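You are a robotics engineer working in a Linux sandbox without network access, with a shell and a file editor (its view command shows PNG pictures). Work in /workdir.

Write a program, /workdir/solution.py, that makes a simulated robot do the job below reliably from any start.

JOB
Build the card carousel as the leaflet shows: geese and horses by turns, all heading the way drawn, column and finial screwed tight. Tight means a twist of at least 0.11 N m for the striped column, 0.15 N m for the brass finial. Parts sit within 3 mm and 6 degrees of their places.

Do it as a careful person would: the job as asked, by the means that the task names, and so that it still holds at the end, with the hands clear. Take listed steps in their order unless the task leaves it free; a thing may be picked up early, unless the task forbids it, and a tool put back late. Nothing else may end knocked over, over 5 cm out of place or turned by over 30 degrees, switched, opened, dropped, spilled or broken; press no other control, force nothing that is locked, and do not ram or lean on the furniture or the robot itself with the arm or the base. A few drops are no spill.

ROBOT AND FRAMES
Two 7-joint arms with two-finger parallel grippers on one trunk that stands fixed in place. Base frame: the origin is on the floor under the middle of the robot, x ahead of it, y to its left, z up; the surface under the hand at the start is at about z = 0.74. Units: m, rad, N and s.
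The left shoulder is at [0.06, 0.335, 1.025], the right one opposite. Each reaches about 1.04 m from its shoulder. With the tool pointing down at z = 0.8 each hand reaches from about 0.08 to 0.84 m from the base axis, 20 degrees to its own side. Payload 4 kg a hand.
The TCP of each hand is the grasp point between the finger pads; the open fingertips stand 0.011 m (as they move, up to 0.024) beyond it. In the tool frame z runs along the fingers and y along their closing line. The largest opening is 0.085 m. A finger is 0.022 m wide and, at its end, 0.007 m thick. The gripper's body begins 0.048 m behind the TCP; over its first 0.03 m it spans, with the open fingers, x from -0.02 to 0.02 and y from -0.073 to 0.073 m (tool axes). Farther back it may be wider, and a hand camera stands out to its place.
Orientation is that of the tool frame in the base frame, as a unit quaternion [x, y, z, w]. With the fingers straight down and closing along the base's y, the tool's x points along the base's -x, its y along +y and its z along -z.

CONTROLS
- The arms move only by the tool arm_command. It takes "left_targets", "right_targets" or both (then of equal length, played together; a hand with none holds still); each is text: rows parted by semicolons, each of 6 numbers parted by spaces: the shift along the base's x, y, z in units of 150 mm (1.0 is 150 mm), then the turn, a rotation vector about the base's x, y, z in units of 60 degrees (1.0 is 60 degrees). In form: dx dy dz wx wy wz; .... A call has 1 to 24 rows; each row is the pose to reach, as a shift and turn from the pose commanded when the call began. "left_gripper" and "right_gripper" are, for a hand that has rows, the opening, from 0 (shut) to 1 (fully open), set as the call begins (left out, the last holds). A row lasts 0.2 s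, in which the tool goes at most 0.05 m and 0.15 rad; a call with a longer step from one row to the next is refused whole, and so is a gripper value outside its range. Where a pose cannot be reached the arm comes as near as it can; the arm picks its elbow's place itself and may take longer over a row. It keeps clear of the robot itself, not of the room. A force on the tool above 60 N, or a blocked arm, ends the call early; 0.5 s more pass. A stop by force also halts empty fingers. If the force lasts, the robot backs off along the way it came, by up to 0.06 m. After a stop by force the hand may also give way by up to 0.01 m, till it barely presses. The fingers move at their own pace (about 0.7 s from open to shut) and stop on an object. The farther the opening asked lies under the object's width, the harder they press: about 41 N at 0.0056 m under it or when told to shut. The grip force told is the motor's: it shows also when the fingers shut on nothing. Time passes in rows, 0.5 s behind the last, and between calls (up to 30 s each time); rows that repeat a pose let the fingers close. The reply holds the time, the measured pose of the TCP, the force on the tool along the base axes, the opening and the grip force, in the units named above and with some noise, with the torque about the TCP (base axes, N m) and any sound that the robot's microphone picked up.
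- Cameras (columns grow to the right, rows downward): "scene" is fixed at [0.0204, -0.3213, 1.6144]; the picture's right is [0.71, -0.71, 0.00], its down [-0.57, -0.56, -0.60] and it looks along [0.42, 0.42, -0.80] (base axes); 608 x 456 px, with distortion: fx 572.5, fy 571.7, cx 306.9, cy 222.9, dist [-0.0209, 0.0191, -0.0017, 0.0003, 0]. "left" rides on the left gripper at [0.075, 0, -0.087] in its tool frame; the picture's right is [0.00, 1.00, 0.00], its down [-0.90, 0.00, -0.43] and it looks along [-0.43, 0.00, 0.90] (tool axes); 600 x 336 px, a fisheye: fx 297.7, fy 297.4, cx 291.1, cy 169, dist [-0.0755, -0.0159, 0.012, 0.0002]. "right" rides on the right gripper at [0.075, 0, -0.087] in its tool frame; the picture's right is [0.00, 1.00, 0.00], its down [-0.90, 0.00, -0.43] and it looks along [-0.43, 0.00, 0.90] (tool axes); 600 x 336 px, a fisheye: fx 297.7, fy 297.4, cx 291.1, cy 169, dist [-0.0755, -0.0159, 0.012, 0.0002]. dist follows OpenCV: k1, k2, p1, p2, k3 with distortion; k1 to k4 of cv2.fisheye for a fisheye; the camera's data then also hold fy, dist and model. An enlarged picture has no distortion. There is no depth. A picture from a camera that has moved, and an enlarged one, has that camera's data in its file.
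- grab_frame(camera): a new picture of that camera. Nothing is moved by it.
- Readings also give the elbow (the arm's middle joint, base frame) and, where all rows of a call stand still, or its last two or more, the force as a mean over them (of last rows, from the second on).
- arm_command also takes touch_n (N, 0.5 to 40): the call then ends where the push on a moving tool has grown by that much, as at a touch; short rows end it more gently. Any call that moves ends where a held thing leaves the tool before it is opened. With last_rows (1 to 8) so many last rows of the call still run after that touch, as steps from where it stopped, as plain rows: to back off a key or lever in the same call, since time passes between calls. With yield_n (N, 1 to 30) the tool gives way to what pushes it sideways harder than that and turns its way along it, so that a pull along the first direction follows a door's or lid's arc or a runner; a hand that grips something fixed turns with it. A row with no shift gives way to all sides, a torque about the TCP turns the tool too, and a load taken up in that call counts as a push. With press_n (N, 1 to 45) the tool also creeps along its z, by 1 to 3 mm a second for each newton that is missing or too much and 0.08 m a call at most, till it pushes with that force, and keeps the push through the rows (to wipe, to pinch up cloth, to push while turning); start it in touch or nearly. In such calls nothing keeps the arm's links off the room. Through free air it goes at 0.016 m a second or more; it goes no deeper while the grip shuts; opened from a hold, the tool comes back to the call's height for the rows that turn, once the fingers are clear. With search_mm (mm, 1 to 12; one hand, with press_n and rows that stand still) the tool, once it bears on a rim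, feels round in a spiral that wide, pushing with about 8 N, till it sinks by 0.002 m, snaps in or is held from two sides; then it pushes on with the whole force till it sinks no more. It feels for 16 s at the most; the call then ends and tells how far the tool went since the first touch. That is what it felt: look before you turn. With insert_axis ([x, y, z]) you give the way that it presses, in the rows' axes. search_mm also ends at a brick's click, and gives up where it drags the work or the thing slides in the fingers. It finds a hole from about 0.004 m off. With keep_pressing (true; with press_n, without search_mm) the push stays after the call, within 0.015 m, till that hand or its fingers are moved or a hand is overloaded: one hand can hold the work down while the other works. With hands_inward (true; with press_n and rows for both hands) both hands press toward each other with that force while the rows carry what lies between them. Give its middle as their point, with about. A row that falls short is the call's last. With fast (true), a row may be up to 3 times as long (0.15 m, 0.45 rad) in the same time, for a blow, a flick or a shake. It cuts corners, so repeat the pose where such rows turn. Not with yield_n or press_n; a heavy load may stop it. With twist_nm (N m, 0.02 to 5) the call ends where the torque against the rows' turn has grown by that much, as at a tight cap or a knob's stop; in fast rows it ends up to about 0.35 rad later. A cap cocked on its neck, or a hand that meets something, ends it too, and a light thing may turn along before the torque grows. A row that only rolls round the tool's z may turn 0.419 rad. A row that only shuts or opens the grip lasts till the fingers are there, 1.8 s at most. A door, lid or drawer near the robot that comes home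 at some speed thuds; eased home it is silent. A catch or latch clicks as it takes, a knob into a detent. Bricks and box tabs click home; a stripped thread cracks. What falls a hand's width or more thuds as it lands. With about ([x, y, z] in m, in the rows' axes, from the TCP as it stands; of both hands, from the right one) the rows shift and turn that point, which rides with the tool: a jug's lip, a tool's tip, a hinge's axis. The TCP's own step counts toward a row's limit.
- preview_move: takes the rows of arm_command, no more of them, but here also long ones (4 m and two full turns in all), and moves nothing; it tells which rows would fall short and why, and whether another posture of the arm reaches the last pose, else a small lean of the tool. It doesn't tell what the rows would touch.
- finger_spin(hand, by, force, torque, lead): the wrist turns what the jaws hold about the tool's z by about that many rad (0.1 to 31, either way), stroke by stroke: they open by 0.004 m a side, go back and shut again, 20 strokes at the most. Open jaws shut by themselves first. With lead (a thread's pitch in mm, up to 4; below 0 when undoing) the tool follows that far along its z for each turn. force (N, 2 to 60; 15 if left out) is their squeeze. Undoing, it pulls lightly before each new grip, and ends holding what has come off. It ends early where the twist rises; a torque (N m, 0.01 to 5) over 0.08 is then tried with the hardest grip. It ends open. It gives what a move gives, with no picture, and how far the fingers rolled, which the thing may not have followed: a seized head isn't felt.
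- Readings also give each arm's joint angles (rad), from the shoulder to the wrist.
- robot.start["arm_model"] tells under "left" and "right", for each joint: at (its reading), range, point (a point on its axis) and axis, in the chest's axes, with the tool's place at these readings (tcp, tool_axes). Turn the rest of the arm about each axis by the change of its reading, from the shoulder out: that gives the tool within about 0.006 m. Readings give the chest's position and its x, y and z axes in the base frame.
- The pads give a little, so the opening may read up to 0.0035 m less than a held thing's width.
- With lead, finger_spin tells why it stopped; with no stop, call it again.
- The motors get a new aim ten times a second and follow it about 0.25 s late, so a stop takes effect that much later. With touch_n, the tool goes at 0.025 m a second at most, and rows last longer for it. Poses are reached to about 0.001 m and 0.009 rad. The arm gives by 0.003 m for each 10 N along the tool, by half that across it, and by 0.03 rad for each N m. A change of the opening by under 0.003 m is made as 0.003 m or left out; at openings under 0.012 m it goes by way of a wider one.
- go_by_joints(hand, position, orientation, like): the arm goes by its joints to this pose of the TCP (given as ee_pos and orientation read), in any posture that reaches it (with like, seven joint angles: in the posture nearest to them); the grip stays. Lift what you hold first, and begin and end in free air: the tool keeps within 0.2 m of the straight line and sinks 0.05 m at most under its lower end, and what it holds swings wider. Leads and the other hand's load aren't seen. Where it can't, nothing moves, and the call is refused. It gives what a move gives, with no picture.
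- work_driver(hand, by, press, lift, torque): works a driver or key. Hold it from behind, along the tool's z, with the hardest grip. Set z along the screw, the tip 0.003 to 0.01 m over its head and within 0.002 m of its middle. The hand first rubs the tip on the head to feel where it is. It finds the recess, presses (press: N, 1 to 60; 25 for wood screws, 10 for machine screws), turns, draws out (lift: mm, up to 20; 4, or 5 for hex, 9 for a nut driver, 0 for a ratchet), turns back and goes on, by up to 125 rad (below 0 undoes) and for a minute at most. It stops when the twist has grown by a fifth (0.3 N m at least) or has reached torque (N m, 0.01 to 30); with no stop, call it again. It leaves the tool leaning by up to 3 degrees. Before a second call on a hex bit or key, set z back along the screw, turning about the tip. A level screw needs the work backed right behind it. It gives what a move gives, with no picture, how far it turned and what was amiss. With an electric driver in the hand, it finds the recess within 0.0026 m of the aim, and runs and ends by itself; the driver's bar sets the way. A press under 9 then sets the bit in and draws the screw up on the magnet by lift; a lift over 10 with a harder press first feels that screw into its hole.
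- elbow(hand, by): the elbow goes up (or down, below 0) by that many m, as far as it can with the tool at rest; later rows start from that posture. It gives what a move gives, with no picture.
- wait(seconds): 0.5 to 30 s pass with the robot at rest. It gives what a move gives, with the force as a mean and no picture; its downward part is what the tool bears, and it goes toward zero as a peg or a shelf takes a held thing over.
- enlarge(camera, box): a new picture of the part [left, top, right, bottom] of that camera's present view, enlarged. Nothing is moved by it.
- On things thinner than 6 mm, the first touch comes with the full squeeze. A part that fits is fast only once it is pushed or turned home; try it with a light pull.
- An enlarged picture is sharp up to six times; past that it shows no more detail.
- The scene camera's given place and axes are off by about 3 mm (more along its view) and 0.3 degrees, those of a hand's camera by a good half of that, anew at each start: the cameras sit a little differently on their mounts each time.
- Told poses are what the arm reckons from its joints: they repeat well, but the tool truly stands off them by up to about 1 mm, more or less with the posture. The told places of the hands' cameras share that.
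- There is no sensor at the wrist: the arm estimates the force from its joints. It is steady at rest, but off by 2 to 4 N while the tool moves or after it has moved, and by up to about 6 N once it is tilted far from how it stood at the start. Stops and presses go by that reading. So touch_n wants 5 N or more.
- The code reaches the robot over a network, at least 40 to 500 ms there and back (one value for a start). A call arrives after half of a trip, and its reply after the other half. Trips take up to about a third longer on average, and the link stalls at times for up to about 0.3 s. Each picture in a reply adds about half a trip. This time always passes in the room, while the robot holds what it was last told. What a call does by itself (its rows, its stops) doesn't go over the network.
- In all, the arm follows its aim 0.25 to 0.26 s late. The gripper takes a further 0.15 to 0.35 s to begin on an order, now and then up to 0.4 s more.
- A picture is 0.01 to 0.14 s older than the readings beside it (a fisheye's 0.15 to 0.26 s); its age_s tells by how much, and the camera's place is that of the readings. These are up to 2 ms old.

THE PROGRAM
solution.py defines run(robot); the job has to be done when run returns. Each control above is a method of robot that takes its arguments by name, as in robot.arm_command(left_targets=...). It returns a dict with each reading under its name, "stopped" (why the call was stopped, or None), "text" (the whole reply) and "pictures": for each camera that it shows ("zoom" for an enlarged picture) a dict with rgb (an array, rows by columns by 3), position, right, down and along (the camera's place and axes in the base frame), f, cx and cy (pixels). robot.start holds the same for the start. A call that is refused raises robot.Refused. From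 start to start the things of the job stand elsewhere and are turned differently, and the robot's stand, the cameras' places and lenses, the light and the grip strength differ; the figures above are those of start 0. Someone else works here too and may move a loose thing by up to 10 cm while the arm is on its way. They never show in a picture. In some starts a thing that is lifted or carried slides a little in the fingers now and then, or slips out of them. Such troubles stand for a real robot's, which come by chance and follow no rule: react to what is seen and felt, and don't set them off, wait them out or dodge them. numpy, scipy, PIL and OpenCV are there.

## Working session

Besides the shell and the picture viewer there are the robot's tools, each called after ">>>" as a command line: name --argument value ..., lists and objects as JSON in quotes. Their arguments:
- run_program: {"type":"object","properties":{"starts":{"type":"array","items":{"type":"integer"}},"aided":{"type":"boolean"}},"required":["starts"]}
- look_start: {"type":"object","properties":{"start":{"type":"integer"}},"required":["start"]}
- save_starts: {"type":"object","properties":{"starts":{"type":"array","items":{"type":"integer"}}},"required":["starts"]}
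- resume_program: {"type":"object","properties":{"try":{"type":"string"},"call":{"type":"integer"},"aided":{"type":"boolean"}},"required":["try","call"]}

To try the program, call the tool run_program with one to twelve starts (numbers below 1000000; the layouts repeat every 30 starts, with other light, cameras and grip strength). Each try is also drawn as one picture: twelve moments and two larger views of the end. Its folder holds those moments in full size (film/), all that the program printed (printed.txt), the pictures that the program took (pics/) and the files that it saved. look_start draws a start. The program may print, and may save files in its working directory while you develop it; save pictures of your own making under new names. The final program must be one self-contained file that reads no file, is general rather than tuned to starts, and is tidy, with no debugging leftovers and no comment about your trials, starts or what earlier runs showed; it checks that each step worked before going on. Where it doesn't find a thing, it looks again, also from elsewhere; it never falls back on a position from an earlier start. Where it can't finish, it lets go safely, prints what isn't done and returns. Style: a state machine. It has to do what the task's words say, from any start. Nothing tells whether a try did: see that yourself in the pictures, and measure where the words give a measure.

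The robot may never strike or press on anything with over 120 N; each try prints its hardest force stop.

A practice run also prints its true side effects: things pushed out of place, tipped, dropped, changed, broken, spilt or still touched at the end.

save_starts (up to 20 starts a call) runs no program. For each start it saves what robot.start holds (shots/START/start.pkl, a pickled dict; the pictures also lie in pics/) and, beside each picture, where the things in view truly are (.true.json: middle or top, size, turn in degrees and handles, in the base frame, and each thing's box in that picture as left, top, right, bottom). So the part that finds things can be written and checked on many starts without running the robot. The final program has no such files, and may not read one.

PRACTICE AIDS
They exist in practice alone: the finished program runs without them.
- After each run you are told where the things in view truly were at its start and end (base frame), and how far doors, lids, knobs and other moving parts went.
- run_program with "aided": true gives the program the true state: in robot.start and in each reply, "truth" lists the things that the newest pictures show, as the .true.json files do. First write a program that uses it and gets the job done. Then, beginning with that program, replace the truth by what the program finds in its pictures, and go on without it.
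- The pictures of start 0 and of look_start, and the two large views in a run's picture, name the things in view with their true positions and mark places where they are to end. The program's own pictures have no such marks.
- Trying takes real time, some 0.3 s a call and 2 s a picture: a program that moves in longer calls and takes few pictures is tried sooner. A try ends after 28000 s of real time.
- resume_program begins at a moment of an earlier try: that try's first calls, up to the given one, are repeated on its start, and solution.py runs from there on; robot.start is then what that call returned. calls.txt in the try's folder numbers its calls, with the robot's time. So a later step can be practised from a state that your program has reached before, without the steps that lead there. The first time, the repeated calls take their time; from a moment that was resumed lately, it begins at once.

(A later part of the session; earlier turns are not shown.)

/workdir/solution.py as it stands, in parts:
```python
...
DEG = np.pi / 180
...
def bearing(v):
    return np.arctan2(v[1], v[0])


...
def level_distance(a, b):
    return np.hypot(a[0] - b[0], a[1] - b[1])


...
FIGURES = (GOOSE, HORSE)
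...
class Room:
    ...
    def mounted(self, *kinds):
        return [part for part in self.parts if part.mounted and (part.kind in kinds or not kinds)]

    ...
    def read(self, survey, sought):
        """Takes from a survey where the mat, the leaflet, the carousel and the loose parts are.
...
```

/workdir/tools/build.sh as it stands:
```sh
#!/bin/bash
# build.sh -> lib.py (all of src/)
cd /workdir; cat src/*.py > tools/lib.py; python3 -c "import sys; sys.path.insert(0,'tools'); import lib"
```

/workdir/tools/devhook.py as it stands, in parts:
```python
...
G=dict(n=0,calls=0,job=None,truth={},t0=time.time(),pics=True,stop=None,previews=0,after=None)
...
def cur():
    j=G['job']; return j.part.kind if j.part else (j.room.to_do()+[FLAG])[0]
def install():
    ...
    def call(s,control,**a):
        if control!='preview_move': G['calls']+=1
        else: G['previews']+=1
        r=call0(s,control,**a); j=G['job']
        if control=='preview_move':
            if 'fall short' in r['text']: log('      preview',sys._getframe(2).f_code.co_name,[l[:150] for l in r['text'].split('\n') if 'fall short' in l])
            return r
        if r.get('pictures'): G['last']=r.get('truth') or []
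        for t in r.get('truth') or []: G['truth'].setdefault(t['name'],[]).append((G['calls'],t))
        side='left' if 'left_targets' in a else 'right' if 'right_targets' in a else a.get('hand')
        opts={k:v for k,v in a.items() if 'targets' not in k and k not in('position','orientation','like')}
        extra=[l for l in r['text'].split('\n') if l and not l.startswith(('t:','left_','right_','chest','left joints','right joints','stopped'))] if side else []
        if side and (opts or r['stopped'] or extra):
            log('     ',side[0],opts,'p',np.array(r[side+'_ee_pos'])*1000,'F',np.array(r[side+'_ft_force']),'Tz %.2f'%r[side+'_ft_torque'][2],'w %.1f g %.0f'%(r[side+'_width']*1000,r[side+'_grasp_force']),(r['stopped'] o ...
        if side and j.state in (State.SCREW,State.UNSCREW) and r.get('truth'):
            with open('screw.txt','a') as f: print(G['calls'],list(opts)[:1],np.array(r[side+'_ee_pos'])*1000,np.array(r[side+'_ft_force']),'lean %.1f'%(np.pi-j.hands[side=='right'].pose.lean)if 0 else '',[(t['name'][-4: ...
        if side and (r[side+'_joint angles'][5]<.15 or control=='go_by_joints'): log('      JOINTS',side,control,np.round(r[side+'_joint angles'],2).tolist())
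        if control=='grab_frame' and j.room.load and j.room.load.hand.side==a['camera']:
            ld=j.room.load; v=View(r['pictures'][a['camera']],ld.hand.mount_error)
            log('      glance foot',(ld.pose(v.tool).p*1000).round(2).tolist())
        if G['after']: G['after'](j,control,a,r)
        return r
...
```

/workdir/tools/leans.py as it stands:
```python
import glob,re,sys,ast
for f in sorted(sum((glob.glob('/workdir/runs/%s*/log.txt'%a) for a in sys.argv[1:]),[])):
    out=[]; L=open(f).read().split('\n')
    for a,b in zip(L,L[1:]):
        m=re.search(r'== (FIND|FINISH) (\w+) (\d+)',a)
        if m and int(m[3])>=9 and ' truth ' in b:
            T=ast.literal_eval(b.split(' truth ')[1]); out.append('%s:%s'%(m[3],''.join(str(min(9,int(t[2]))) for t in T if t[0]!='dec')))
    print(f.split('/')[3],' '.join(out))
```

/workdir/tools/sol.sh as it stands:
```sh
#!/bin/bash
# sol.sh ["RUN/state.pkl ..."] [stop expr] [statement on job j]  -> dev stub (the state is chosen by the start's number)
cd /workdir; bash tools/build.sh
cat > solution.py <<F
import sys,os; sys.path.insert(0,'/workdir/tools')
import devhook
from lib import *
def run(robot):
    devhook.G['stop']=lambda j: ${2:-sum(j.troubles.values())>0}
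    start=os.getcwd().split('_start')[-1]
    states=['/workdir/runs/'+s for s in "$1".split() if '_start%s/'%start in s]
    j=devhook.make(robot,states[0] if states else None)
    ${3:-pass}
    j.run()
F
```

```bash
cd /workdir && cat src/40_plan.py
```

```text
# ---------------------------------------------------------------- plans

HOVER = 25 * MM
PINCH_DEPTH = 3 * MM  # how much deeper than planned the fingers go down to a flat part, unless they meet the floor
ALOFT = 1.14  # a height at which a hand is well above all that stands on the table


def cheapest(options, further_cost, confirm, tries=40):
    """Of options (cost, ...), the one whose cost plus its further cost is least and that is confirmed, or None.

    Further costs are worked out only as far as is needed, and so many options are put to the test at the most.
    """
    heap = [(cost, k, False, option) for k, (cost, *option) in enumerate(options)]
    heapify(heap)
    while heap and heap[0][0] < np.inf and tries:
        cost, k, complete, option = heappop(heap)
        if not complete:
            heappush(heap, (cost + further_cost(*option), k, True, option))
        elif confirm(*option):
            return (cost, *option)
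        tries -= complete
    return None


def tightness(gap, least, easy):
    """The cost of passing something at this distance."""
    return np.inf if gap < least else 2 * max(0.0, (easy - gap) / (easy - least)) ** 2


def detour(hand, pose):
    return 0.5 * np.linalg.norm(pose.p - hand.pose.p, axis=-1) + 0.04 * turn_between(pose, hand.pose)


def over(tool, opening, top, margin=HOVER):
    """The tool's pose drawn back from a thing with this top, till the fingers are above it by the margin."""
    lowest = tool.point(np.concatenate(finger_surfaces(opening)))[:, 2].min()
    return tool.shifted((top + margin - lowest) * way_out(tool))


class Pilot:
    """Moves the hands through free air, one at a time and with the other one out of the way."""

    def __init__(self, hands, room):
        self.hands, self.room = hands, room

    def other(self, hand):
        return self.hands[hand is self.hands[0]]

    def bulk(self, hand):
        """Points on the hand and on what it holds, in the tool's axes."""
        points, load = hand_surface(round(hand.width, 3)), self.room.load_of(hand)
        return np.concatenate([points, load.pose(Pose()).point(load.part.kind.surface)]) if load else points

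    def reaches(self, hand, pose, *onward):
        """Whether the arm gets to this pose, and from there straight to the onward ones."""
        self.make_ready(hand)
        return any(hand.can_follow(hand.way(hand.pose, pose, straighten=share), *onward) for share in (0, 1))

    def travel(self, hand, goal, opening=None):
        self.make_ready(hand)
        if opening and abs(hand.width - opening) > 2 * MM:
            hand.grip(opening)
        self.go(hand, goal)

    def make_ready(self, hand):
        """Parks the other hand, and this one too if its wrist has flipped over."""
        self.park(self.other(hand))
        if hand.joints[5] < 0:
            self.park(hand)

    def park(self, hand):
        """Takes the hand to its rest, where there is room to get an arm out of an odd posture.

        A load waits over the mat, so that it is not lost if it slips.
        """
        berth = hand.rest.shifted([0.07, -0.24 * hand.sense, 0]) if self.room.load_of(hand) else hand.rest
        if np.linalg.norm(hand.pose.p - berth.p) > 10 * MM:
            self.go(hand, berth)
        if np.abs(hand.joints - EASY_POSTURE).max() > 1.5:
            if berth is not hand.rest:
                self.go(hand, hand.rest)
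            hand.swing(hand.rest, EASY_POSTURE)

    def go(self, hand, goal):
        """Up, across and down to the goal."""
        points = self.bulk(hand)
        if min(self.room.gap(goal.shifted(rise * EZ).point(points)) for rise in np.arange(0, 0.1, 0.015)) < 2 * MM:
            raise Trouble(f"no room for the {hand.side} hand")
        route = self.route(hand, goal)
        if not route:
            self.disentangle(hand)
            route = self.route(hand, goal)
        if not route:
            raise Trouble(f"no clear way for the {hand.side} hand")
        way = hand.way(*route)
        if way.p[0, 2] > hand.pose.p[2] + 0.1 * MM:
            hand.move(way[0])
            way = hand.way(hand.pose, *route[1:])
        hand.follow(way)
        if way.p[-1, 2] > goal.p[2] + 0.1 * MM:
            hand.move(goal)

    def route(self, hand, goal):
        """The arguments of the lowest and straightest way across that is clear and within reach, or None."""
        start, points = hand.pose, self.bulk(hand)
        aside = heading(bearing(goal.p - start.p) + np.pi / 2)
        bows = [(0.0, 0 * EZ, 0), (0.2, 0 * EZ, 1), (0.5, 0.08 * EZ, 1), (0.9, 0.16 * EZ, 1)]
        bows += [(0.2 + 4 * abs(k), k * aside, 0.5) for k in (-0.2, -0.1, 0.1, 0.2)]
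        options = [(4 * rise + cost, *(Pose(at_height(p.p, max(p.p[2], min(start.p[2], goal.p[2]) + rise)), p.R)
                                       for p in (start, goal)), bow, straighten)
                   for rise in np.arange(0, 0.3, 0.02) for cost, bow, straighten in bows]

        def further_cost(*option):
            way = hand.way(*option)
            effort = hand.effort(way, 1.3).max()
            clear = effort < np.inf and all(
                pose.point(points)[:, 2].min() > MAT_Z + 10 * MM and self.room.gap(pose.point(points)) > 14 * MM
                for pose in [way[0]] + thinned(way, 0.02, 0.1))
            return 0.3 * effort if clear else np.inf

        choice = cheapest(options, further_cost, lambda *option: hand.can_follow(hand.way(*option), goal))
        return choice and choice[1:]

    @staticmethod
    def disentangle(hand):
        """Frees an arm that finds no way on from where it is: by the joints it goes aloft, then over its rest."""
        shifts = grid(0.06, 0.12 * EX, 0.12 * EY)
        poses = [Pose(at_height(hand.pose.p + shift, ALOFT), tool_axes(yaw))
                 for shift in shifts for yaw in degrees(0, 360, 45)]
        costs = hand.effort(Pose.stack(poses), 1.3) + 8 * detour(hand, Pose.stack(poses))
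        if cheapest(zip(costs, poses), lambda pose: 0, lambda pose: hand.swing(pose, hand.joints)):
            hand.swing(Pose(at_height(hand.rest.p, ALOFT), hand.rest.R), EASY_POSTURE)


class Planner:
    """Chooses hands, grips, places and viewpoints that the arms reach with room to spare."""

    def __init__(self, pilot):
        self.pilot, self.hands, self.room = pilot, pilot.hands, pilot.room
        self.random = np.random.default_rng(0)
        self.doubt = 0.0  # how readily the cheapest choice is passed over

    def choose(self, options, further_cost, confirm):
        return cheapest([(cost - self.doubt * self.random.gumbel(), *option) for cost, *option in options],
                        further_cost, confirm)

    def access(self, part, pose, grip):
        """The cost of bringing an open hand down to a part at this pose, and away again."""
        on_shaft = not (part.kind.foot or pose.toppled) and level_distance(pose.p, self.room.carousel.p) < 10 * MM
        without = [part] + (self.room.mounted() if on_shaft else [])
        tool = pose @ grip.tool
        points = tool.point(hand_surface(grip.opening))
        if self.room.over_floor(points) < -0.3 * MM:
            return np.inf
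        gap = min(self.room.gap(points + rise * way_out(tool), without) for rise in (0, 0.015, 0.035, 0.06))
        bumps = sum(np.linalg.norm(tool.p - bump.p) < 6 * MM and turn_between(tool, bump) < 20 * DEG
                    for bump in self.room.bumps)
        return tightness(gap, 0.5 * MM, 14 * MM) + 2 * MM / (gap + 0.1 * MM) + 2 * bumps

    def place(self, hand, part, grip, places, previews=40):
        """The best of the places (cost, pose) for a part that is held like this, as (cost, pose)."""
        tools = Pose.stack([pose for _, pose in places]) @ grip.tool
        rise = np.clip(part.kind.mouth + 40 * MM - places[0][1].p[2], 0.1 if part.kind in FIGURES else 0.05, 0.1) * EZ
        effort = np.maximum(hand.effort(tools), hand.effort(tools.shifted(rise)))
        if part.kind.foot:
            effort[tools.R[:, 2, 2] > -np.cos(50 * DEG)] = np.inf  # the camera would be too low to see the seat

        def confirm(pose):
            return not previews or self.pilot.reaches(hand, pose.shifted(rise) @ grip.tool, pose @ grip.tool)

        return cheapest([(cost + e, pose) for (cost, pose), e in zip(places, effort)],
                        lambda pose: self.access(part, pose, grip), confirm, max(previews, 1))

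    def transfer(self, part, places):
        """The best way to take a part to one of the places, as (cost, hand, grip); None if there is none."""
        def further_cost(hand, grip):
            cost = self.access(part, part.pose, grip)
            place = cost < np.inf and self.place(hand, part, grip, places, previews=0)
            return cost + place[0] if place else np.inf

        def confirm(hand, grip):
            tool = part.pose @ grip.tool
            return (self.pilot.reaches(hand, over(tool, grip.opening, part.top, 2 * HOVER), tool)
                    and self.place(hand, part, grip, places, previews=3))

        choices = part.kind.lying_grips if part.lying else part.kind.grips
        if not places or not choices:
            return None
        tools, options = Pose.stack([part.pose @ grip.tool for grip in choices]), []
        for hand in self.hands:
            costs = np.maximum(hand.effort(tools), hand.effort(tools.shifted(0.08 * EZ))) + 0.3 * detour(hand, tools)
            options += [(cost + grip.dislike, hand, grip) for cost, grip in zip(costs, choices)]
        return self.choose(options, further_cost, confirm)

    def way_stations(self, part):
        """Places on the mat for a part that cannot go to its seat in one grip: upright, or else laid handily."""
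        kind = part.kind
        spots = [] if kind.foot else self.room.free_spots(part, kind.radius + 30 * MM)[:14]
        drop = 13 * MM if kind is WASHER else 0.0  # leaning fingers reach below it
        places = [(0.02 * k, Pose(spot + drop * EZ).spun(yaw))
                  for k, spot in enumerate(spots) for yaw in degrees(0, 360, 20)]
        floor = MAT_Z + 2 * MM + (PINCH_DEPTH if kind.foot else 0.0)
        for spot in self.room.free_spots(part, kind.size + 20 * MM)[:12] if part.lying else []:
            for pose in [pose for pose in kind.fallen(30 * DEG, (floor,)) if pose.lean > 70 * DEG]:
                steep = Pose(spot, tool_axes(bearing(pose.R[:, 2]), -45 * DEG))
                cramped = tightness(self.room.gap(steep.point(hand_surface(20 * MM)), [part]), 4 * MM, 20 * MM)
                effort = min(hand.effort(steep) for hand in self.hands)
                places.append((2.5 + cramped + effort, pose.shifted(at_height(spot, 0))))
        return places

    def turning(self, parts, angle):
        """The best way to turn one of these mounted parts about the carousel's axis, as (cost, hand, part, grip)."""
        def poses(part, grip):
            tool = part.pose @ grip.tool
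            arc = [tool.turned(a * EZ, self.room.carousel.p) for a in np.linspace(0, angle, 9)]
            return [over(tool, grip.opening, part.top)] + arc

        return self.choose([(grip.dislike + hand.effort(Pose.stack(poses(part, grip))).max(), hand, part, grip)
                            for hand in self.hands for part in parts for grip in part.kind.grips
                            if part.kind.foot or not grip.dislike],
                           lambda hand, part, grip: self.access(part, part.pose, grip),
                           lambda hand, part, grip: self.pilot.reaches(hand, *poses(part, grip)))

    def viewpoint(self, hands, target, size, part=None, unlike=None, yaws=degrees(0, 360, 15), tilts=(-15, 0, 12, 25)):
        """The best hand and pose from which to look at the target point, as (cost, hand, pose).

        It suits the part, if one is given, and differs well from the view given as unlike.
        """
        def further_cost(hand, pose):
            sight_line = line((pose @ CAMERA).p, target, 24)[:-2, 0]
            hidden = 1.0 if part and self.room.gap(sight_line, [part]) < 8 * MM else 0.0
            return hidden + tightness(self.room.gap(pose.point(self.pilot.bulk(hand))), 15 * MM, 30 * MM)

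        sight = CAMERA.R @ unit([0, -0.14, 1])
        poses = [Pose(target, tool_axes(yaw, tilt * DEG)) @ Pose(-CAMERA.p - (size + 0.16 + farther) * sight)
                 for yaw in yaws for tilt in tilts for farther in (0, 0.05)]
        stacked = Pose.stack(poses)
        costs = 2 * np.linalg.norm(stacked.p - target, axis=1)
        if part:
            _, across, along = np.abs((stacked.R @ sight) @ part.pose.R).T
            costs += 6 * np.maximum(0, along - np.cos(28 * DEG)) ** 0.5
            if part.kind.period == 2 * np.pi:
                costs += (2 if unlike else 4) * np.maximum(0, 0.6 - across)
        if unlike:
            costs += 30 * np.maximum(0, (stacked.R @ sight) @ unit(target - unlike.eye) - np.cos(35 * DEG))
        return self.choose([(cost, hand, pose) for hand in hands
                            for cost, pose in zip(costs + hand.effort(stacked) + detour(hand, stacked), poses)],
                           further_cost, self.pilot.reaches)

    def sighting(self, axes, target):
        """A pose from which the target point is seen past the load, with these axes if that can be."""
        hand, points = self.room.load.hand, self.pilot.bulk(self.room.load.hand)
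        ahead, aside = (0.03, 0.45) if self.room.load.part.kind.radius > 40 * MM else (-0.12, 0.25)
        poses = [Pose(target, axes).spun(yaw) @ Pose(-CAMERA.p - distance * sight) for yaw in degrees(-90, 91, 30)
                 for sight in unit([(ahead, aside, 1), (ahead, -aside, 1)])
                 for distance in np.arange(0.13, 0.36, 0.015)]
        stacked = Pose.stack(poses)
        costs = (hand.effort(stacked) + 0.3 * detour(hand, stacked) + 1.5 * turn_between(stacked, Pose(R=axes))
                 + 8 * np.linalg.norm((stacked @ CAMERA).p - target, axis=1))
        return self.choose(zip(costs, poses),
                           lambda pose: tightness(self.room.gap(pose.point(points)), 18 * MM, 25 * MM),
                           lambda pose: self.pilot.reaches(hand, pose))

    def station(self, hand, camera, tilt):
        """A pose with the camera at this point, turned as nearly away from the robot as the arm likes."""
        options = [(0.15 * yaw ** 2, Pose(camera, tool_axes(np.pi + yaw, tilt)) @ Pose(-CAMERA.p))
                   for yaw in degrees(-60, 61, 15)]
        return cheapest(options, hand.effort, lambda pose: self.pilot.reaches(hand, pose))
```

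```bash
cd /workdir && python - <<'E'
s=open('tools/devhook.py').read()
old="        if side and (r[side+'_joint angles'][5]<.15"
new='''        if r.get('truth') and j.room.mounted(*FIGURES):
            c=j.room.carousel.p; F=sorted((round(bearing(np.array(t['centre'])-c)/DEG),t['name'][-5:-3],t['tilt'],round(level_distance(t['centre'],c)*1000,1)) for t in r['truth'] if t['name'][-4:] in('oose','orse') and level_distance(t['centre'],c)<.07 and t['centre'][2]<.83)
            key=sum(f[2]>2 for f in F),len(F)
            if key!=G.get('key') and (key[0] or G.get('key',(0,))[0]):
                with open('tilts.txt','a') as f: print(G['calls'],j.state.name,cur().name,sys._getframe(2).f_code.co_name,list(opts)[:1],F,file=f)
            G['key']=key
'''+old
assert old in s
open('tools/devhook.py','w').write(s.replace(old,new,1))
E
bash tools/sol.sh "" "sum(j.troubles.values())>9"; cat solution.py; df -h /workdir | tail -1; free -m; nproc
```

```text
import sys,os; sys.path.insert(0,'/workdir/tools')
import devhook
from lib import *
def run(robot):
    devhook.G['stop']=lambda j: sum(j.troubles.values())>9
    start=os.getcwd().split('_start')[-1]
    states=['/workdir/runs/'+s for s in "".split() if '_start%s/'%start in s]
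    j=devhook.make(robot,states[0] if states else None)
    pass
    j.run()
/dev/vda        252G   16G   66G  20% /
               total        used        free      shared  buff/cache   available
Mem:            3984         425        3374          13         447        3559
Swap:              0           0           0
2
```

>>> run_program --starts '[118,119,123,124]' --aided true

```text
start 118: the program ran to its end; ended at 1635 s after 996 calls; force stops 0; side effects: none; picture: runs/082_start118/film.png
truly, at the start (base frame, m): carousel base middle [0.545, 0.009, 0.78], turned -90.0 degrees; plastic washer middle [0.38, 0.144, 0.759], turned -90.0 degrees; carousel deck middle [0.373, 0.3, 0.762], turned -10.0 degrees; carousel goose middle [0.52, -0.146, 0.801], turned -90.0 degrees; carousel horse middle [0.52, -0.221, 0.801], turned -90.0 degrees; carousel goose middle [0.6, -0.296, 0.801], turned -90.0 degrees; carousel horse middle [0.6, -0.146, 0.801], turned -90.0 degrees; carousel goose middle [0.6, -0.221, 0.801], turned -90.0 degrees; carousel horse middle [0.52, -0.296, 0.801], turned -90.0 degrees; striped canopy middle [0.572, 0.274, 0.773], turned -90.0 degrees; pennant flag middle [0.41, -0.244, 0.777], turned -90.0 degrees; striped column middle [0.74, 0.135, 0.755], turned 176.0 degrees; brass finial middle [0.404, -0.027, 0.762], turned 147.0 degrees; carousel project board middle [0.49, 0.009, 0.751], turned -90.0 degrees
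truly, at the end (base frame, m): carousel base middle [0.543, 0.012, 0.78], turned -116.0 degrees; carousel deck middle [0.543, 0.012, 0.786], turned 98.0 degrees; carousel goose middle [0.492, 0.004, 0.824], turned -81.0 degrees; carousel horse middle [0.595, 0.02, 0.824], turned 98.0 degrees; carousel goose middle [0.576, -0.029, 0.824], turned 40.0 degrees; carousel horse middle [0.524, -0.037, 0.824], turned -21.0 degrees; carousel goose middle [0.563, 0.06, 0.824], turned 158.0 degrees; carousel horse middle [0.511, 0.053, 0.824], turned -142.0 degrees; striped canopy middle [0.543, 0.012, 0.896], turned 174.0 degrees; pennant flag middle [0.543, -0.002, 0.962], turned -90.0 degrees; striped column middle [0.543, 0.012, 0.865], turned -55.0 degrees; brass finial middle [0.543, 0.012, 0.933], turned 92.0 degrees; tree layer middle [0.626, -0.565, 0.799], turned -90.0 degrees; battery light bar middle [0.579, -0.565, 0.757], turned -90.0 degrees; scalloped mount middle [0.674, -0.565, 0.799], turned -90.0 degrees; grass layer middle [0.725, -0.565, 0.799], turned -90.0 degrees
The carousel is built.

start 119: the program ran to its end; ended at 2148 s after 1212 calls; force stops 0; side effects: none; picture: runs/082_start119/film.png
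truly, at the start (base frame, m): carousel base middle [0.447, -0.073, 0.78], turned -88.0 degrees; plastic washer middle [0.277, 0.056, 0.759], turned -88.0 degrees; carousel deck middle [0.303, 0.177, 0.762], turned -88.0 degrees; carousel goose middle [0.427, -0.229, 0.801], turned -88.0 degrees; carousel horse middle [0.429, -0.304, 0.801], turned -88.0 degrees; carousel goose middle [0.512, -0.376, 0.801], turned -88.0 degrees; carousel horse middle [0.507, -0.226, 0.801], turned -88.0 degrees; carousel goose middle [0.509, -0.301, 0.801], turned -88.0 degrees; carousel horse middle [0.432, -0.379, 0.801], turned -88.0 degrees; striped canopy middle [0.477, 0.182, 0.773], turned 91.0 degrees; pennant flag middle [0.32, -0.33, 0.777], turned -88.0 degrees; striped column middle [0.482, 0.063, 0.814], turned -88.0 degrees; brass finial middle [0.365, -0.23, 0.762], turned 119.0 degrees; carousel project board middle [0.392, -0.075, 0.751], turned -88.0 degrees; carousel leaflet middle [0.719, -0.168, 0.873], turned -86.0 degrees
truly, at the end (base frame, m): carousel base middle [0.447, -0.069, 0.78], turned -92.0 degrees; carousel deck middle [0.448, -0.069, 0.786], turned -153.0 degrees; carousel goose middle [0.476, -0.026, 0.824], turned 147.0 degrees; carousel horse middle [0.5, -0.071, 0.824], turned 87.0 degrees; carousel goose middle [0.472, -0.116, 0.824], turned 28.0 degrees; carousel horse middle [0.42, -0.113, 0.824], turned -32.0 degrees; carousel goose middle [0.396, -0.066, 0.824], turned -93.0 degrees; carousel horse middle [0.424, -0.023, 0.824], turned -152.0 degrees; striped canopy middle [0.447, -0.069, 0.896], turned -16.0 degrees; pennant flag middle [0.447, -0.083, 0.962], turned -88.0 degrees; striped column middle [0.447, -0.069, 0.865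], turned -166.0 degrees; brass finial middle [0.447, -0.069, 0.933], turned 15.0 degrees; tree layer middle [0.526, -0.665, 0.799], turned -90.0 degrees; battery light bar middle [0.479, -0.665, 0.757], turned -90.0 degrees; scalloped mount middle [0.574, -0.665, 0.799], turned -90.0 degrees; grass layer middle [0.625, -0.665, 0.799], turned -90.0 degrees
The carousel is built.

start 123: the program ran to its end; ended at 1604 s after 959 calls; force stops 0; side effects: none; picture: runs/082_start123/film.png
truly, at the start (base frame, m): carousel base middle [0.461, 0.021, 0.78], turned -91.0 degrees; plastic washer middle [0.298, 0.159, 0.759], turned -91.0 degrees; carousel deck middle [0.297, 0.313, 0.762], turned -25.0 degrees; carousel goose middle [0.433, -0.134, 0.801], turned -91.0 degrees; carousel horse middle [0.431, -0.209, 0.801], turned -91.0 degrees; carousel goose middle [0.51, -0.285, 0.801], turned -91.0 degrees; carousel horse middle [0.513, -0.135, 0.801], turned -91.0 degrees; carousel goose middle [0.511, -0.21, 0.801], turned -91.0 degrees; carousel horse middle [0.43, -0.284, 0.801], turned -91.0 degrees; striped canopy middle [0.492, 0.285, 0.773], turned -91.0 degrees; pennant flag middle [0.321, -0.229, 0.777], turned -91.0 degrees; striped column middle [0.627, 0.178, 0.755], turned 6.0 degrees; brass finial middle [0.264, -0.11, 0.762], turned -123.0 degrees; carousel leaflet middle [0.743, 0.095, 0.873], turned -88.0 degrees; carousel project board middle [0.406, 0.022, 0.751], turned -91.0 degrees
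truly, at the end (base frame, m): carousel base middle [0.465, 0.024, 0.78], turned -110.0 degrees; carousel deck middle [0.466, 0.024, 0.786], turned -32.0 degrees; carousel goose middle [0.492, 0.068, 0.824], turned 148.0 degrees; carousel horse middle [0.517, 0.022, 0.824], turned 88.0 degrees; carousel goose middle [0.414, 0.025, 0.824], turned -92.0 degrees; carousel horse middle [0.439, -0.021, 0.824], turned -32.0 degrees; carousel goose middle [0.49, -0.022, 0.824], turned 28.0 degrees; carousel horse middle [0.44, 0.069, 0.824], turned -151.0 degrees; striped canopy middle [0.465, 0.024, 0.896], turned 22.0 degrees; pennant flag middle [0.466, 0.011, 0.962], turned -88.0 degrees; striped column middle [0.465, 0.024, 0.865], turned 165.0 degrees; brass finial middle [0.465, 0.024, 0.933], turned -138.0 degrees; tree layer middle [0.526, -0.565, 0.799], turned -90.0 degrees; battery light bar middle [0.479, -0.565, 0.757], turned -90.0 degrees; scalloped mount middle [0.573, -0.565, 0.799], turned -90.0 degrees; grass layer middle [0.624, -0.565, 0.799], turned -90.0 degrees
PICK: the canopy is not where it was seen
The carousel is built.

start 124: the program ran to its end; ended at 1891 s after 1174 calls; force stops 0; side effects: none; picture: runs/082_start124/film.png
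truly, at the start (base frame, m): carousel base middle [0.461, -0.117, 0.78], turned -89.0 degrees; plastic washer middle [0.294, 0.015, 0.759], turned -89.0 degrees; carousel deck middle [0.322, 0.136, 0.762], turned -89.0 degrees; carousel goose middle [0.439, -0.272, 0.801], turned -89.0 degrees; carousel horse middle [0.441, -0.348, 0.801], turned -89.0 degrees; carousel goose middle [0.522, -0.421, 0.801], turned -89.0 degrees; carousel horse middle [0.519, -0.271, 0.801], turned -89.0 degrees; carousel goose middle [0.521, -0.346, 0.801], turned -89.0 degrees; carousel horse middle [0.442, -0.423, 0.801], turned -89.0 degrees; striped canopy middle [0.484, 0.148, 0.773], turned -89.0 degrees; pennant flag middle [0.331, -0.372, 0.777], turned -89.0 degrees; striped column middle [0.602, 0.048, 0.756], turned 10.0 degrees; brass finial middle [0.387, -0.226, 0.762], turned 82.0 degrees; tree layer middle [0.526, -0.665, 0.799], turned -90.0 degrees; scalloped mount middle [0.573, -0.665, 0.799], turned -90.0 degrees; battery light bar middle [0.479, -0.665, 0.757], turned -90.0 degrees
truly, at the end (base frame, m): carousel base middle [0.451, -0.024, 0.78], turned -148.0 degrees; carousel deck middle [0.452, -0.024, 0.786], turned -70.0 degrees; carousel goose middle [0.501, -0.007, 0.824], turned 110.0 degrees; carousel horse middle [0.461, 0.027, 0.824], turned 169.0 degrees; carousel goose middle [0.412, 0.009, 0.824], turned -130.0 degrees; carousel horse middle [0.403, -0.042, 0.824], turned -72.0 degrees; carousel goose middle [0.443, -0.075, 0.824], turned -10.0 degrees; carousel horse middle [0.492, -0.058, 0.824], turned 51.0 degrees; striped canopy middle [0.452, -0.024, 0.896], turned -165.0 degrees; pennant flag middle [0.449, -0.037, 0.962], turned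 -98.0 degrees; striped column middle [0.451, -0.024, 0.865], turned 162.0 degrees; brass finial middle [0.451, -0.024, 0.933], turned 77.0 degrees; tree layer middle [0.526, -0.665, 0.799], turned -90.0 degrees; battery light bar middle [0.479, -0.665, 0.757], turned -90.0 degrees; scalloped mount middle [0.573, -0.665, 0.799], turned -90.0 degrees; grass layer middle [0.624, -0.665, 0.799], turned -90.0 degrees
MOUNT: the carousel is not where it was seen
PICK: no hand can get at the flag
The carousel is built.
```

```bash
cd /workdir && for s in 118 119 123 124; do echo == $s; cut -c1-230 runs/082_start$s/tilts.txt 2>/dev/null | head -50; done; python tools/leans.py 082
```

```text
== 118
358 MOUNT horse grip ['right_gripper'] [(-170, 'go', 0, np.float64(52.3)), (-110, 'ho', 4, np.float64(55.3)), (-49, 'go', 0, np.float64(51.4)), (70, 'go', 0, np.float64(51.9))]
372 STRAIGHTEN horse grip ['right_gripper'] [(-170, 'go', 0, np.float64(51.8)), (-108, 'ho', 0, np.float64(51.2)), (-49, 'go', 0, np.float64(51.4)), (70, 'go', 0, np.float64(52.6))]
373 STRAIGHTEN horse grip ['right_gripper'] [(-170, 'go', 0, np.float64(51.8)), (-108, 'ho', 4, np.float64(48.0)), (-49, 'go', 0, np.float64(51.4)), (70, 'go', 0, np.float64(52.6))]
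387 STRAIGHTEN horse grip ['right_gripper'] [(-170, 'go', 0, np.float64(51.8)), (-109, 'ho', 0, np.float64(51.3)), (-49, 'go', 0, np.float64(52.0)), (71, 'go', 0, np.float64(52.5))]
428 MOUNT horse grip ['right_gripper'] [(-170, 'go', 0, np.float64(51.4)), (-109, 'ho', 0, np.float64(51.8)), (-49, 'go', 0, np.float64(51.5)), (11, 'ho', 3, np.float64(54.5)), (71, 'go', 0, np.float64(52.8))]
446 STRAIGHTEN horse grip ['left_gripper'] [(-170, 'go', 0, np.float64(52.4)), (-109, 'ho', 0, np.float64(52.1)), (-50, 'go', 0, np.float64(51.7)), (12, 'ho', 0, np.float64(51.6)), (72, 'go', 0, np.float64(52.3))]
== 119
210 MOUNT goose grip ['right_gripper'] [(60, 'go', 4, np.float64(54.7))]
229 STRAIGHTEN goose grip ['right_gripper'] [(61, 'go', 1, np.float64(50.9))]
230 STRAIGHTEN goose grip ['right_gripper'] [(61, 'go', 4, np.float64(47.3))]
247 STRAIGHTEN goose grip ['right_gripper'] [(61, 'go', 0, np.float64(51.2))]
248 STRAIGHTEN goose grip ['right_gripper'] [(60, 'go', 4, np.float64(54.8))]
265 STRAIGHTEN goose grip ['right_gripper'] [(61, 'go', 0, np.float64(51.6))]
266 STRAIGHTEN goose grip ['right_gripper'] [(60, 'go', 4, np.float64(54.3))]
302 MOUNT goose shift ['touch_n'] [(62, 'go', 3, np.float64(53.3)), (179, 'go', 1, np.float64(54.2))]
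338 MOUNT goose shift ['touch_n'] [(-60, 'go', 0, np.float64(51.7)), (59, 'go', 4, np.float64(56.1)), (179, 'go', 0, np.float64(51.3))]
385 MOUNT horse line_up ['touch_n'] [(-67, 'go', 3, np.float64(51.6)), (61, 'go', 7, np.float64(45.5)), (179, 'go', 6, np.float64(58.6))]
388 MOUNT horse shift [] [(-64, 'go', 0, np.float64(51.5)), (60, 'go', 4, np.float64(48.2)), (178, 'go', 4, np.float64(56.6))]
406 MOUNT horse shift ['touch_n'] [(-122, 'ho', 1, np.float64(53.3)), (-63, 'go', 0, np.float64(51.9)), (60, 'go', 4, np.float64(53.9)), (179, 'go', 1, np.float64(52.3))]
438 MOUNT horse shift ['touch_n'] [(-122, 'ho', 0, np.float64(53.4)), (-63, 'go', 0, np.float64(52.1)), (-2, 'ho', 0, np.float64(50.9)), (60, 'go', 4, np.float64(53.8)), (179, 'go', 0, np.float64(53.1))]
475 MOUNT horse line_up ['touch_n'] [(-123, 'ho', 3, np.float64(51.6)), (-62, 'go', 7, np.float64(46.5)), (1, 'ho', 6, np.float64(47.7)), (60, 'go', 6, np.float64(56.2)), (177, 'go', 6, np.float64(56.4))]
477 MOUNT horse line_up ['touch_n'] [(-120, 'ho', 0, np.float64(52.2)), (-61, 'go', 4, np.float64(49.2)), (-1, 'ho', 4, np.float64(48.7)), (58, 'go', 4, np.float64(55.5)), (179, 'go', 4, np.float64(55.3))]
479 MOUNT horse line_up ['touch_n'] [(-122, 'ho', 3, np.float64(51.0)), (-61, 'go', 7, np.float64(46.9)), (1, 'ho', 6, np.float64(47.7)), (60, 'go', 6, np.float64(56.2)), (177, 'go', 6, np.float64(56.4))]
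483 MOUNT horse shift [] [(-120, 'ho', 0, np.float64(52.2)), (-61, 'go', 0, np.float64(52.8)), (0, 'ho', 4, np.float64(48.7)), (59, 'go', 4, np.float64(55.0)), (179, 'go', 4, np.float64(55.3))]
497 MOUNT horse shift ['touch_n'] [(-120, 'ho', 0, np.float64(51.6)), (-60, 'go', 0, np.float64(52.4)), (-1, 'ho', 4, np.float64(48.9)), (59, 'go', 4, np.float64(55.6)), (118, 'ho', 2, np.float64(51.4)), (178, 'go', 4, np.float64(
526 STRAIGHTEN goose grip ['right_gripper'] [(-121, 'ho', 0, np.float64(52.9)), (-62, 'go', 0, np.float64(52.6)), (0, 'ho', 4, np.float64(47.8)), (59, 'go', 4, np.float64(54.3)), (120, 'ho', 0, np.float64(51.7)), (179, 'go', 0, np
548 STRAIGHTEN goose grip ['right_gripper'] [(-122, 'ho', 0, np.float64(53.6)), (-63, 'go', 0, np.float64(52.1)), (-1, 'ho', 4, np.float64(46.6)), (60, 'go', 0, np.float64(51.4)), (122, 'ho', 0, np.float64(52.3)), (179, 'go', 2, n
549 STRAIGHTEN goose grip ['right_gripper'] [(-122, 'ho', 0, np.float64(53.6)), (-63, 'go', 0, np.float64(52.1)), (-1, 'ho', 4, np.float64(46.6)), (60, 'go', 4, np.float64(53.6)), (122, 'ho', 0, np.float64(52.3)), (179, 'go', 1, n
565 STRAIGHTEN goose grip ['right_gripper'] [(-122, 'ho', 0, np.float64(52.9)), (-63, 'go', 0, np.float64(51.4)), (-1, 'ho', 4, np.float64(47.7)), (60, 'go', 0, np.float64(51.3)), (120, 'ho', 0, np.float64(52.5)), (180, 'go', 1, n
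611 STRAIGHTEN goose grip ['right_gripper'] [(-121, 'ho', 0, np.float64(53.3)), (-63, 'go', 0, np.float64(51.7)), (-1, 'ho', 0, np.float64(50.8)), (60, 'go', 0, np.float64(51.1)), (120, 'ho', 0, np.float64(52.1)), (180, 'go', 0, n
612 STRAIGHTEN goose grip ['right_gripper'] [(-121, 'ho', 0, np.float64(53.3)), (-63, 'go', 0, np.float64(51.7)), (-1, 'ho', 0, np.float64(50.8)), (60, 'go', 0, np.float64(51.1)), (121, 'ho', 0, np.float64(51.3)), (180, 'go', 4, n
625 STRAIGHTEN goose grip ['right_gripper'] [(-121, 'ho', 0, np.float64(53.2)), (-63, 'go', 0, np.float64(52.4)), (-1, 'ho', 0, np.float64(50.8)), (60, 'go', 0, np.float64(51.3)), (120, 'ho', 0, np.float64(52.4)), (180, 'go', 0, n
== 123
307 MOUNT goose shift ['touch_n'] [(-178, 'go', 0, np.float64(52.1)), (-56, 'go', 3, np.float64(48.7)), (63, 'go', 0, np.float64(53.1))]
339 MOUNT horse shift ['touch_n'] [(-179, 'go', 0, np.float64(52.3)), (-117, 'ho', 0, np.float64(50.9)), (-56, 'go', 1, np.float64(49.7)), (64, 'go', 0, np.float64(53.3))]
== 124
317 MOUNT goose grip ['right_gripper'] [(-99, 'go', 3, np.float64(49.6)), (22, 'go', 0, np.float64(51.8))]
333 STRAIGHTEN goose grip ['right_gripper'] [(-98, 'go', 0, np.float64(51.1)), (22, 'go', 0, np.float64(52.3))]
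387 STRAIGHTEN goose grip ['left_gripper'] [(-98, 'go', 0, np.float64(51.6)), (23, 'go', 0, np.float64(52.0)), (143, 'go', 3, np.float64(49.1))]
402 STRAIGHTEN goose grip ['left_gripper'] [(-98, 'go', 0, np.float64(51.1)), (22, 'go', 0, np.float64(51.7)), (142, 'go', 0, np.float64(52.3))]
437 MOUNT horse shift ['touch_n'] [(-157, 'ho', 0, np.float64(52.5)), (-98, 'go', 2, np.float64(52.7)), (24, 'go', 3, np.float64(49.7)), (143, 'go', 0, np.float64(53.1))]
471 MOUNT horse shift ['touch_n'] [(-156, 'ho', 0, np.float64(51.9)), (-97, 'go', 1, np.float64(52.5)), (22, 'go', 3, np.float64(50.3)), (83, 'ho', 0, np.float64(52.3)), (143, 'go', 0, np.float64(51.7))]
472 MOUNT horse grip ['right_gripper'] [(-156, 'ho', 0, np.float64(51.9)), (-96, 'go', 1, np.float64(51.4)), (22, 'go', 3, np.float64(50.3)), (82, 'ho', 3, np.float64(49.3)), (143, 'go', 0, np.float64(51.7))]
490 STRAIGHTEN horse grip ['right_gripper'] [(-157, 'ho', 0, np.float64(52.7)), (-98, 'go', 1, np.float64(53.4)), (23, 'go', 3, np.float64(49.4)), (84, 'ho', 0, np.float64(51.4)), (144, 'go', 0, np.float64(52.6))]
534 MOUNT horse shift ['touch_n'] [(-157, 'ho', 0, np.float64(52.0)), (-96, 'go', 0, np.float64(51.6)), (-36, 'ho', 1, np.float64(51.1)), (23, 'go', 4, np.float64(48.9)), (83, 'ho', 0, np.float64(52.1)), (142, 'go', 1, np.float64(
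561 STRAIGHTEN goose grip ['right_gripper'] [(-157, 'ho', 0, np.float64(52.5)), (-97, 'go', 0, np.float64(52.1)), (-38, 'ho', 0, np.float64(51.7)), (23, 'go', 0, np.float64(51.9)), (84, 'ho', 0, np.float64(51.6)), (143, 'go', 0, n
082_start118 9:000000 10:000000 11:000000 12:000000
082_start119 9:000000 10:000000 11:000000 12:000000
082_start123 9:000000 9:000000 10:000000 11:000000 12:000000
082_start124 9:000000 10:000000 11:000000 11:000000 12:000000
```

```bash
cd /workdir && grep -n "gripper" runs/082_start119/log.txt | awk -F'[][]' '{split($2,a," "); if (a[1]>195 && a[1]<270) print}' | cut -c1-200; for s in 118 123 124; do grep "gripper': 0.0}" runs/082_start$s/log.txt | grep -o "w [0-4]\.[0-9] g [0-9]*" | sort | uniq -c | tr '\n' ';'; echo; done; grep "== \|TROUBLE" runs/082_start124/log.txt | tail -32 | cut -c1-150
```

```text
146:[210 559s]       r {'right_gripper': 0.2} p [471.7 -24.6 876.6] F [ 0.  -1.1 -0.7] Tz 0.27 w 16.7 g 0   
154:[223 585s]       r {'right_gripper': 0.2823529411764706} p [ 379.9 -560.  1049.8] F [-0.1 -0.6 -1.6] Tz -0.01 w 24.0 g 0   
157:[229 596s]       r {'right_gripper': 0.0} p [471.7 -24.  875.4] F [-2.1  0.2 -2.4] Tz 0.16 w 2.7 g 20   
158:[230 599s]       r {'right_gripper': 0.2823529411764706} p [471.7 -24.1 875.5] F [-2.1  0.1 -2.5] Tz 0.15 w 24.0 g 0   
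166:[247 630s]       r {'right_gripper': 0.0} p [471.  -24.2 875.8] F [-0.7 -0.7 -2.3] Tz 0.23 w 2.7 g 20   
167:[248 632s]       r {'right_gripper': 0.2823529411764706} p [471.  -24.2 875.8] F [-0.7 -0.6 -2.4] Tz 0.23 w 24.0 g 0   
175:[265 663s]       r {'right_gripper': 0.0} p [471.3 -23.7 875.8] F [-1.1 -0.4 -3.6] Tz 0.15 w 2.7 g 21   
176:[266 666s]       r {'right_gripper': 0.2823529411764706} p [471.3 -23.7 875.7] F [-1.2 -0.4 -3.7] Tz 0.16 w 24.0 g 0   
      5 w 2.8 g 39;      3 w 2.8 g 40;      1 w 3.1 g 39;      1 w 4.8 g 42;
      1 w 2.9 g 29;      4 w 2.9 g 30;      1 w 3.2 g 30;      1 w 4.8 g 32;
      2 w 2.9 g 32;      6 w 2.9 g 33;      3 w 3.2 g 33;      1 w 4.7 g 35;
[492 1172s] == CHECK horse 7 t=1110 previews 226
[500 1189s] == FIND horse 8 t=1129 previews 231
[505 1204s] == PICK horse 8 t=1144 previews 236
[512 1220s] == MOUNT horse 8 t=1162 previews 239
[536 1271s] == CHECK horse 8 t=1202 previews 243
[541 1285s] == REVIEW canopy 9 t=1212 previews 247
[547 1302s] == CHECK goose 8 t=1230 previews 251
[553 1320s] == STRAIGHTEN goose 8 t=1250 previews 256
[563 1344s] == CHECK goose 8 t=1275 previews 259
[570 1361s] == REVIEW canopy 9 t=1292 previews 264
[576 1380s] == FIND canopy 9 t=1311 previews 268
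[580 1387s] == PICK canopy 9 t=1321 previews 272
[587 1398s] == MOUNT canopy 9 t=1333 previews 275
[604 1442s] == CHECK canopy 9 t=1367 previews 279
[610 1452s] == FIND finial 10 t=1379 previews 283
[615 1464s] == PICK finial 10 t=1392 previews 288
[623 1482s] == MOUNT finial 10 t=1414 previews 292
[637 1512s] == SCREW finial 10 t=1435 previews 296
[669 1681s] == LOOK_OVER finial 10 t=1524 previews 298
[686 1736s] == SCREW finial 10 t=1561 previews 312
[711 1866s] == CHECK finial 10 t=1646 previews 314
[717 1877s] == FIND flag 11 t=1660 previews 318
[725 1907s] == PICK flag 11 t=1692 previews 323
[725 1907s] !! TROUBLE no hand can get at the flag
[725 1907s] == RECOVER flag 11 t=1692 previews 323
[726 1914s] == SURVEY flag 11 t=1705 previews 323
[746 1944s] == FIND flag 11 t=1742 previews 341
[750 1956s] == PICK flag 11 t=1753 previews 345
[758 1972s] == MOUNT flag 11 t=1772 previews 348
[780 2006s] == CHECK flag 11 t=1802 previews 352
[787 2021s] == LOOK_OVER flag 12 t=1822 previews 356
[803 2074s] == FINISH flag 12 t=1856 previews 369
```

```bash
cd /workdir && grep -B22 -A22 "no hand can get at the flag" runs/082_start124/log.txt | cut -c1-260
```

```text
[717 1877s] == FIND flag 11 t=1660 previews 318
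[717 1877s]    truth [('dec', 786, 0), ('goo', 824, 0), ('goo', 824, 0), ('goo', 824, 0), ('hor', 824, 0), ('hor', 824, 0), ('hor', 824, 0)]
[719 1885s]       l {'hand': 'left'} p [ 379.9  559.5 1050.5] F [-1.9 -0.6  3. ] Tz 0.05 w 36.7 g 0   
[719 1885s]       JOINTS left go_by_joints [-0.63, 0.22, -0.0, 1.6, 0.0, 1.33, 0.8]
[725 1898s]    f179_flag_fit_best sup 0.22 p [ 652.6 -551.7  749. ] loc [ 6. -9.  0.] rot [ 0.   0.  31.3] TRUE d[-322.  179.   -0.] tilt 5 yaw -89.0 (est lean 0.0 yaw -39)
[725 1899s]    f180_flag_fit_best sup 0.19 p [ 653.9 -555.4  749. ] loc [-9.9  9.1  0. ] rot [ 0.   0.  32.1] TRUE d[-323.  182.   -0.] tilt 5 yaw -89.0 (est lean 0.0 yaw -218)
[725 1899s]    f181_flag_fit_best sup 0.19 p [ 652.3 -551.5  749. ] loc [-5.1 -9.6  0. ] rot [ 0.   0.  -5.4] TRUE d[-321.  179.   -0.] tilt 5 yaw -89.0 (est lean 0.0 yaw -15)
[725 1900s]    f182_flag_fit_best sup 0.18 p [ 656.7 -554.6  749. ] loc [10.4  5.7  0. ] rot [  0.    0.  -36.4] TRUE d[-326.  182.   -0.] tilt 5 yaw -89.0 (est lean 0.0 yaw -166)
[725 1900s]    f183_flag_fit_best sup 0.12 p [ 653.5 -544.7  749. ] loc [-4.8  3.1  0. ] rot [  0.    0.  -29.1] TRUE d[-323.  172.   -0.] tilt 5 yaw -89.0 (est lean 0.0 yaw 21)
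[725 1900s]    f184_flag_fit_best sup 0.15 p [ 657.5 -553.4  749. ] loc [-0.4 10.5  0. ] rot [ 0.   0.  29.4] TRUE d[-327.  180.   -0.] tilt 5 yaw -89.0 (est lean 0.0 yaw -161)
[725 1901s]    f185_flag_fit_best sup 0.33 p [ 655.2 -562.5  762.2] loc [ 17.  -10.2  13.2] rot [  3.  -19.2 -31.1] TRUE d[-322.  180.  -12.] tilt 5 yaw -89.0 (est lean 19.2 yaw -100)
[725 1903s]    f186_flag_fit_best sup 0.43 p [ 643.  -558.3  774.2] loc [  2.3 -11.   13.6] rot [-16.1  -0.8  17.6] TRUE d[-318.  176.  -24.] tilt 5 yaw -89.0 (est lean 21.9 yaw -88)
[725 1903s]    f187_flag_fit_best sup 0.24 p [ 645.  -558.6  749. ] loc [ 6.6 -7.  -0. ] rot [0. 0. 7.] TRUE d[-314.  186.   -0.] tilt 5 yaw -89.0 (est lean 0.0 yaw -93)
[725 1903s]    f188_flag_fit_best sup 0.15 p [ 645.  -558.4  749. ] loc [-6.4  7.   0. ] rot [ 0.   0.  32.6] TRUE d[-314.  185.   -0.] tilt 5 yaw -89.0 (est lean 0.0 yaw -248)
[725 1904s]    f189_flag_fit_best sup 0.29 p [ 643.  -555.2  749. ] loc [-6.5 -7.9  0. ] rot [ 0.   0.  33.6] TRUE d[-312.  182.   -0.] tilt 5 yaw -89.0 (est lean 0.0 yaw -7)
[725 1904s]    f190_flag_fit_best sup 0.25 p [ 652.  -555.8  749. ] loc [1.8 1.9 0. ] rot [  0.   0. -12.] TRUE d[-321.  183.   -0.] tilt 5 yaw -89.0 (est lean 0.0 yaw -172)
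[725 1904s]    f191_flag_fit_best sup 0.28 p [ 643.3 -555.   749. ] loc [-9.8  1.8  0. ] rot [  0.    0.  -26.6] TRUE d[-312.  182.   -1.] tilt 5 yaw -89.0 (est lean 0.0 yaw -7)
[725 1905s]    f192_flag_fit_best sup 0.25 p [ 650.8 -556.2  749. ] loc [-0.1  3.7  0. ] rot [ 0.   0.  32.6] TRUE d[-320.  183.   -0.] tilt 5 yaw -89.0 (est lean 0.0 yaw -188)
[725 1905s]    f193_flag_fit_best sup 0.48 p [ 637.3 -558.5  773. ] loc [-0.7 -5.3 -2.4] rot [-4.1  4.3 84.7] TRUE d[-315.  177.  -22.] tilt 5 yaw -89.0 (est lean 25.2 yaw 0)
[725 1906s]    f194_flag_fit_best sup 0.52 p [ 653.6 -539.8  828.9] loc [-0.3  1.4 -1.7] rot [ -0.4  -0.1 -84.8] TRUE d[-317.  176.  -26.] tilt 5 yaw -89.0 (est lean 157.8 yaw -179)
[725 1907s]    f195_flag_fit_freely sup 0.52 p [ 648.8 -539.8  829.1] loc [-4.8 -0.   0.9] rot [0.2 5.5 0.1] TRUE d[-315.  176.  -25.] tilt 5 yaw -89.0 (est lean 160.4 yaw -180)
[725 1907s] == PICK flag 11 t=1692 previews 323
[725 1907s] !! TROUBLE no hand can get at the flag
[725 1907s] == RECOVER flag 11 t=1692 previews 323
[726 1914s] == SURVEY flag 11 t=1705 previews 323
[729 1920s]       l {'left_gripper': 1.0} p [ 348.2   12.9 1032.4] F [-0.4  0.9  1.8] Tz 0.11 w 85.3 g 0   
[739 1932s]       r {'right_gripper': 1.0} p [ 348.  -327.3 1032.8] F [-1.4  0.7  0.7] Tz -0.08 w 85.3 g 0   
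[746 1941s]    TRUTH [([0.331, -0.373, 0.777], -89.0, 5)]
[746 1944s]    mat [ 407. -117.  749.] 1 leaflet [ 635. -113.  740.] 1 base [453. -25. 780.]; flag [ 331. -363.  778.]
[746 1944s] == FIND flag 11 t=1742 previews 341
[746 1944s]    truth [('dec', 786, 0), ('goo', 824, 0), ('goo', 824, 0), ('goo', 824, 0), ('hor', 824, 0), ('hor', 824, 0), ('hor', 824, 0)]
[750 1952s]    f196_flag_fit_best sup 0.53 p [ 331.5 -360.8  749. ] loc [-2.   0.9  0. ] rot [ 0.   0.  -5.2] TRUE d[ -1. -12.  -0.] tilt 5 yaw -89.0 (est lean 0.0 yaw -85)
[750 1952s]    f197_flag_fit_best sup 0.17 p [ 332.  -362.6  749. ] loc [ 0.2 -1.   0. ] rot [  0.    0.  -30.5] TRUE d[ -1. -10.  -0.] tilt 5 yaw -89.0 (est lean 0.0 yaw 69)
[750 1953s]    f198_flag_fit_best sup 0.20 p [ 332.1 -362.6  749. ] loc [ 0.9  0.8 -0. ] rot [ 0.   0.  26.9] TRUE d[ -1. -10.  -0.] tilt 5 yaw -89.0 (est lean 0.0 yaw 7)
[750 1953s]    f199_flag_fit_best sup 0.31 p [ 332.1 -362.7  749. ] loc [-1.   0.4 -0. ] rot [ 0.   0.  -3.9] TRUE d[ -1. -10.  -0.] tilt 5 yaw -89.0 (est lean 0.0 yaw -144)
[750 1954s]    f200_flag_fit_best sup 0.23 p [ 332.1 -362.6  749. ] loc [ 1.2 -0.4  0. ] rot [  0.    0.  -33.1] TRUE d[ -1. -10.  -0.] tilt 5 yaw -89.0 (est lean 0.0 yaw 7)
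[750 1954s]    f201_flag_fit_best sup 0.28 p [ 332.  -362.6  749. ] loc [-0.8 -0.7  0. ] rot [ 0.   0.  -2.6] TRUE d[ -1. -10.  -0.] tilt 5 yaw -89.0 (est lean 0.0 yaw -203)
[750 1955s]    f202_flag_fit_best sup 0.91 p [ 331.3 -358.9  748.5] loc [-4.   1.  -0.5] rot [ 0.2  4.5 -9.1] TRUE d[ -0. -12.   0.] tilt 5 yaw -89.0 (est lean 4.5 yaw -89)
[750 1956s]    f203_flag_fit_freely sup 0.91 p [ 331.3 -358.9  748.5] loc [0. 0. 0.] rot [-0. -0.  0.] TRUE d[ -0. -12.   0.] tilt 5 yaw -89.0 (est lean 4.5 yaw -89)
[750 1956s] == PICK flag 11 t=1753 previews 345
[750 1958s]    plan 0.62 w5 o19 right z [-0.01, 0.57, -0.82] x [0.01, -0.82, -0.57]
[751 1959s]       r {'right_gripper': 0.22352941176470587} p [ 350.3 -374.3  868.9] F [-2.2  0.  -1.3] Tz -0.08 w 18.7 g 0   
[753 1962s]    f204_flag_last_look sup 0.93 p [ 331.1 -358.9  748.5] loc [ 0.  -0.2 -0. ] rot [-0.  -0.   0.2] TRUE d[ -0. -12.   0.] tilt 5 yaw -89.0 (est lean 4.5 yaw -89)
[755 1964s]       r {'touch_n': 10} p [ 331.5 -370.   809.8] F [-2.9  0.5 -2.2] Tz -0.25 w 18.7 g 0   
[756 1966s]       r {'right_gripper': 0.0} p [ 331.5 -370.1  810. ] F [-2.9  0.5 -2. ] Tz -0.23 w 4.7 g 35   
```

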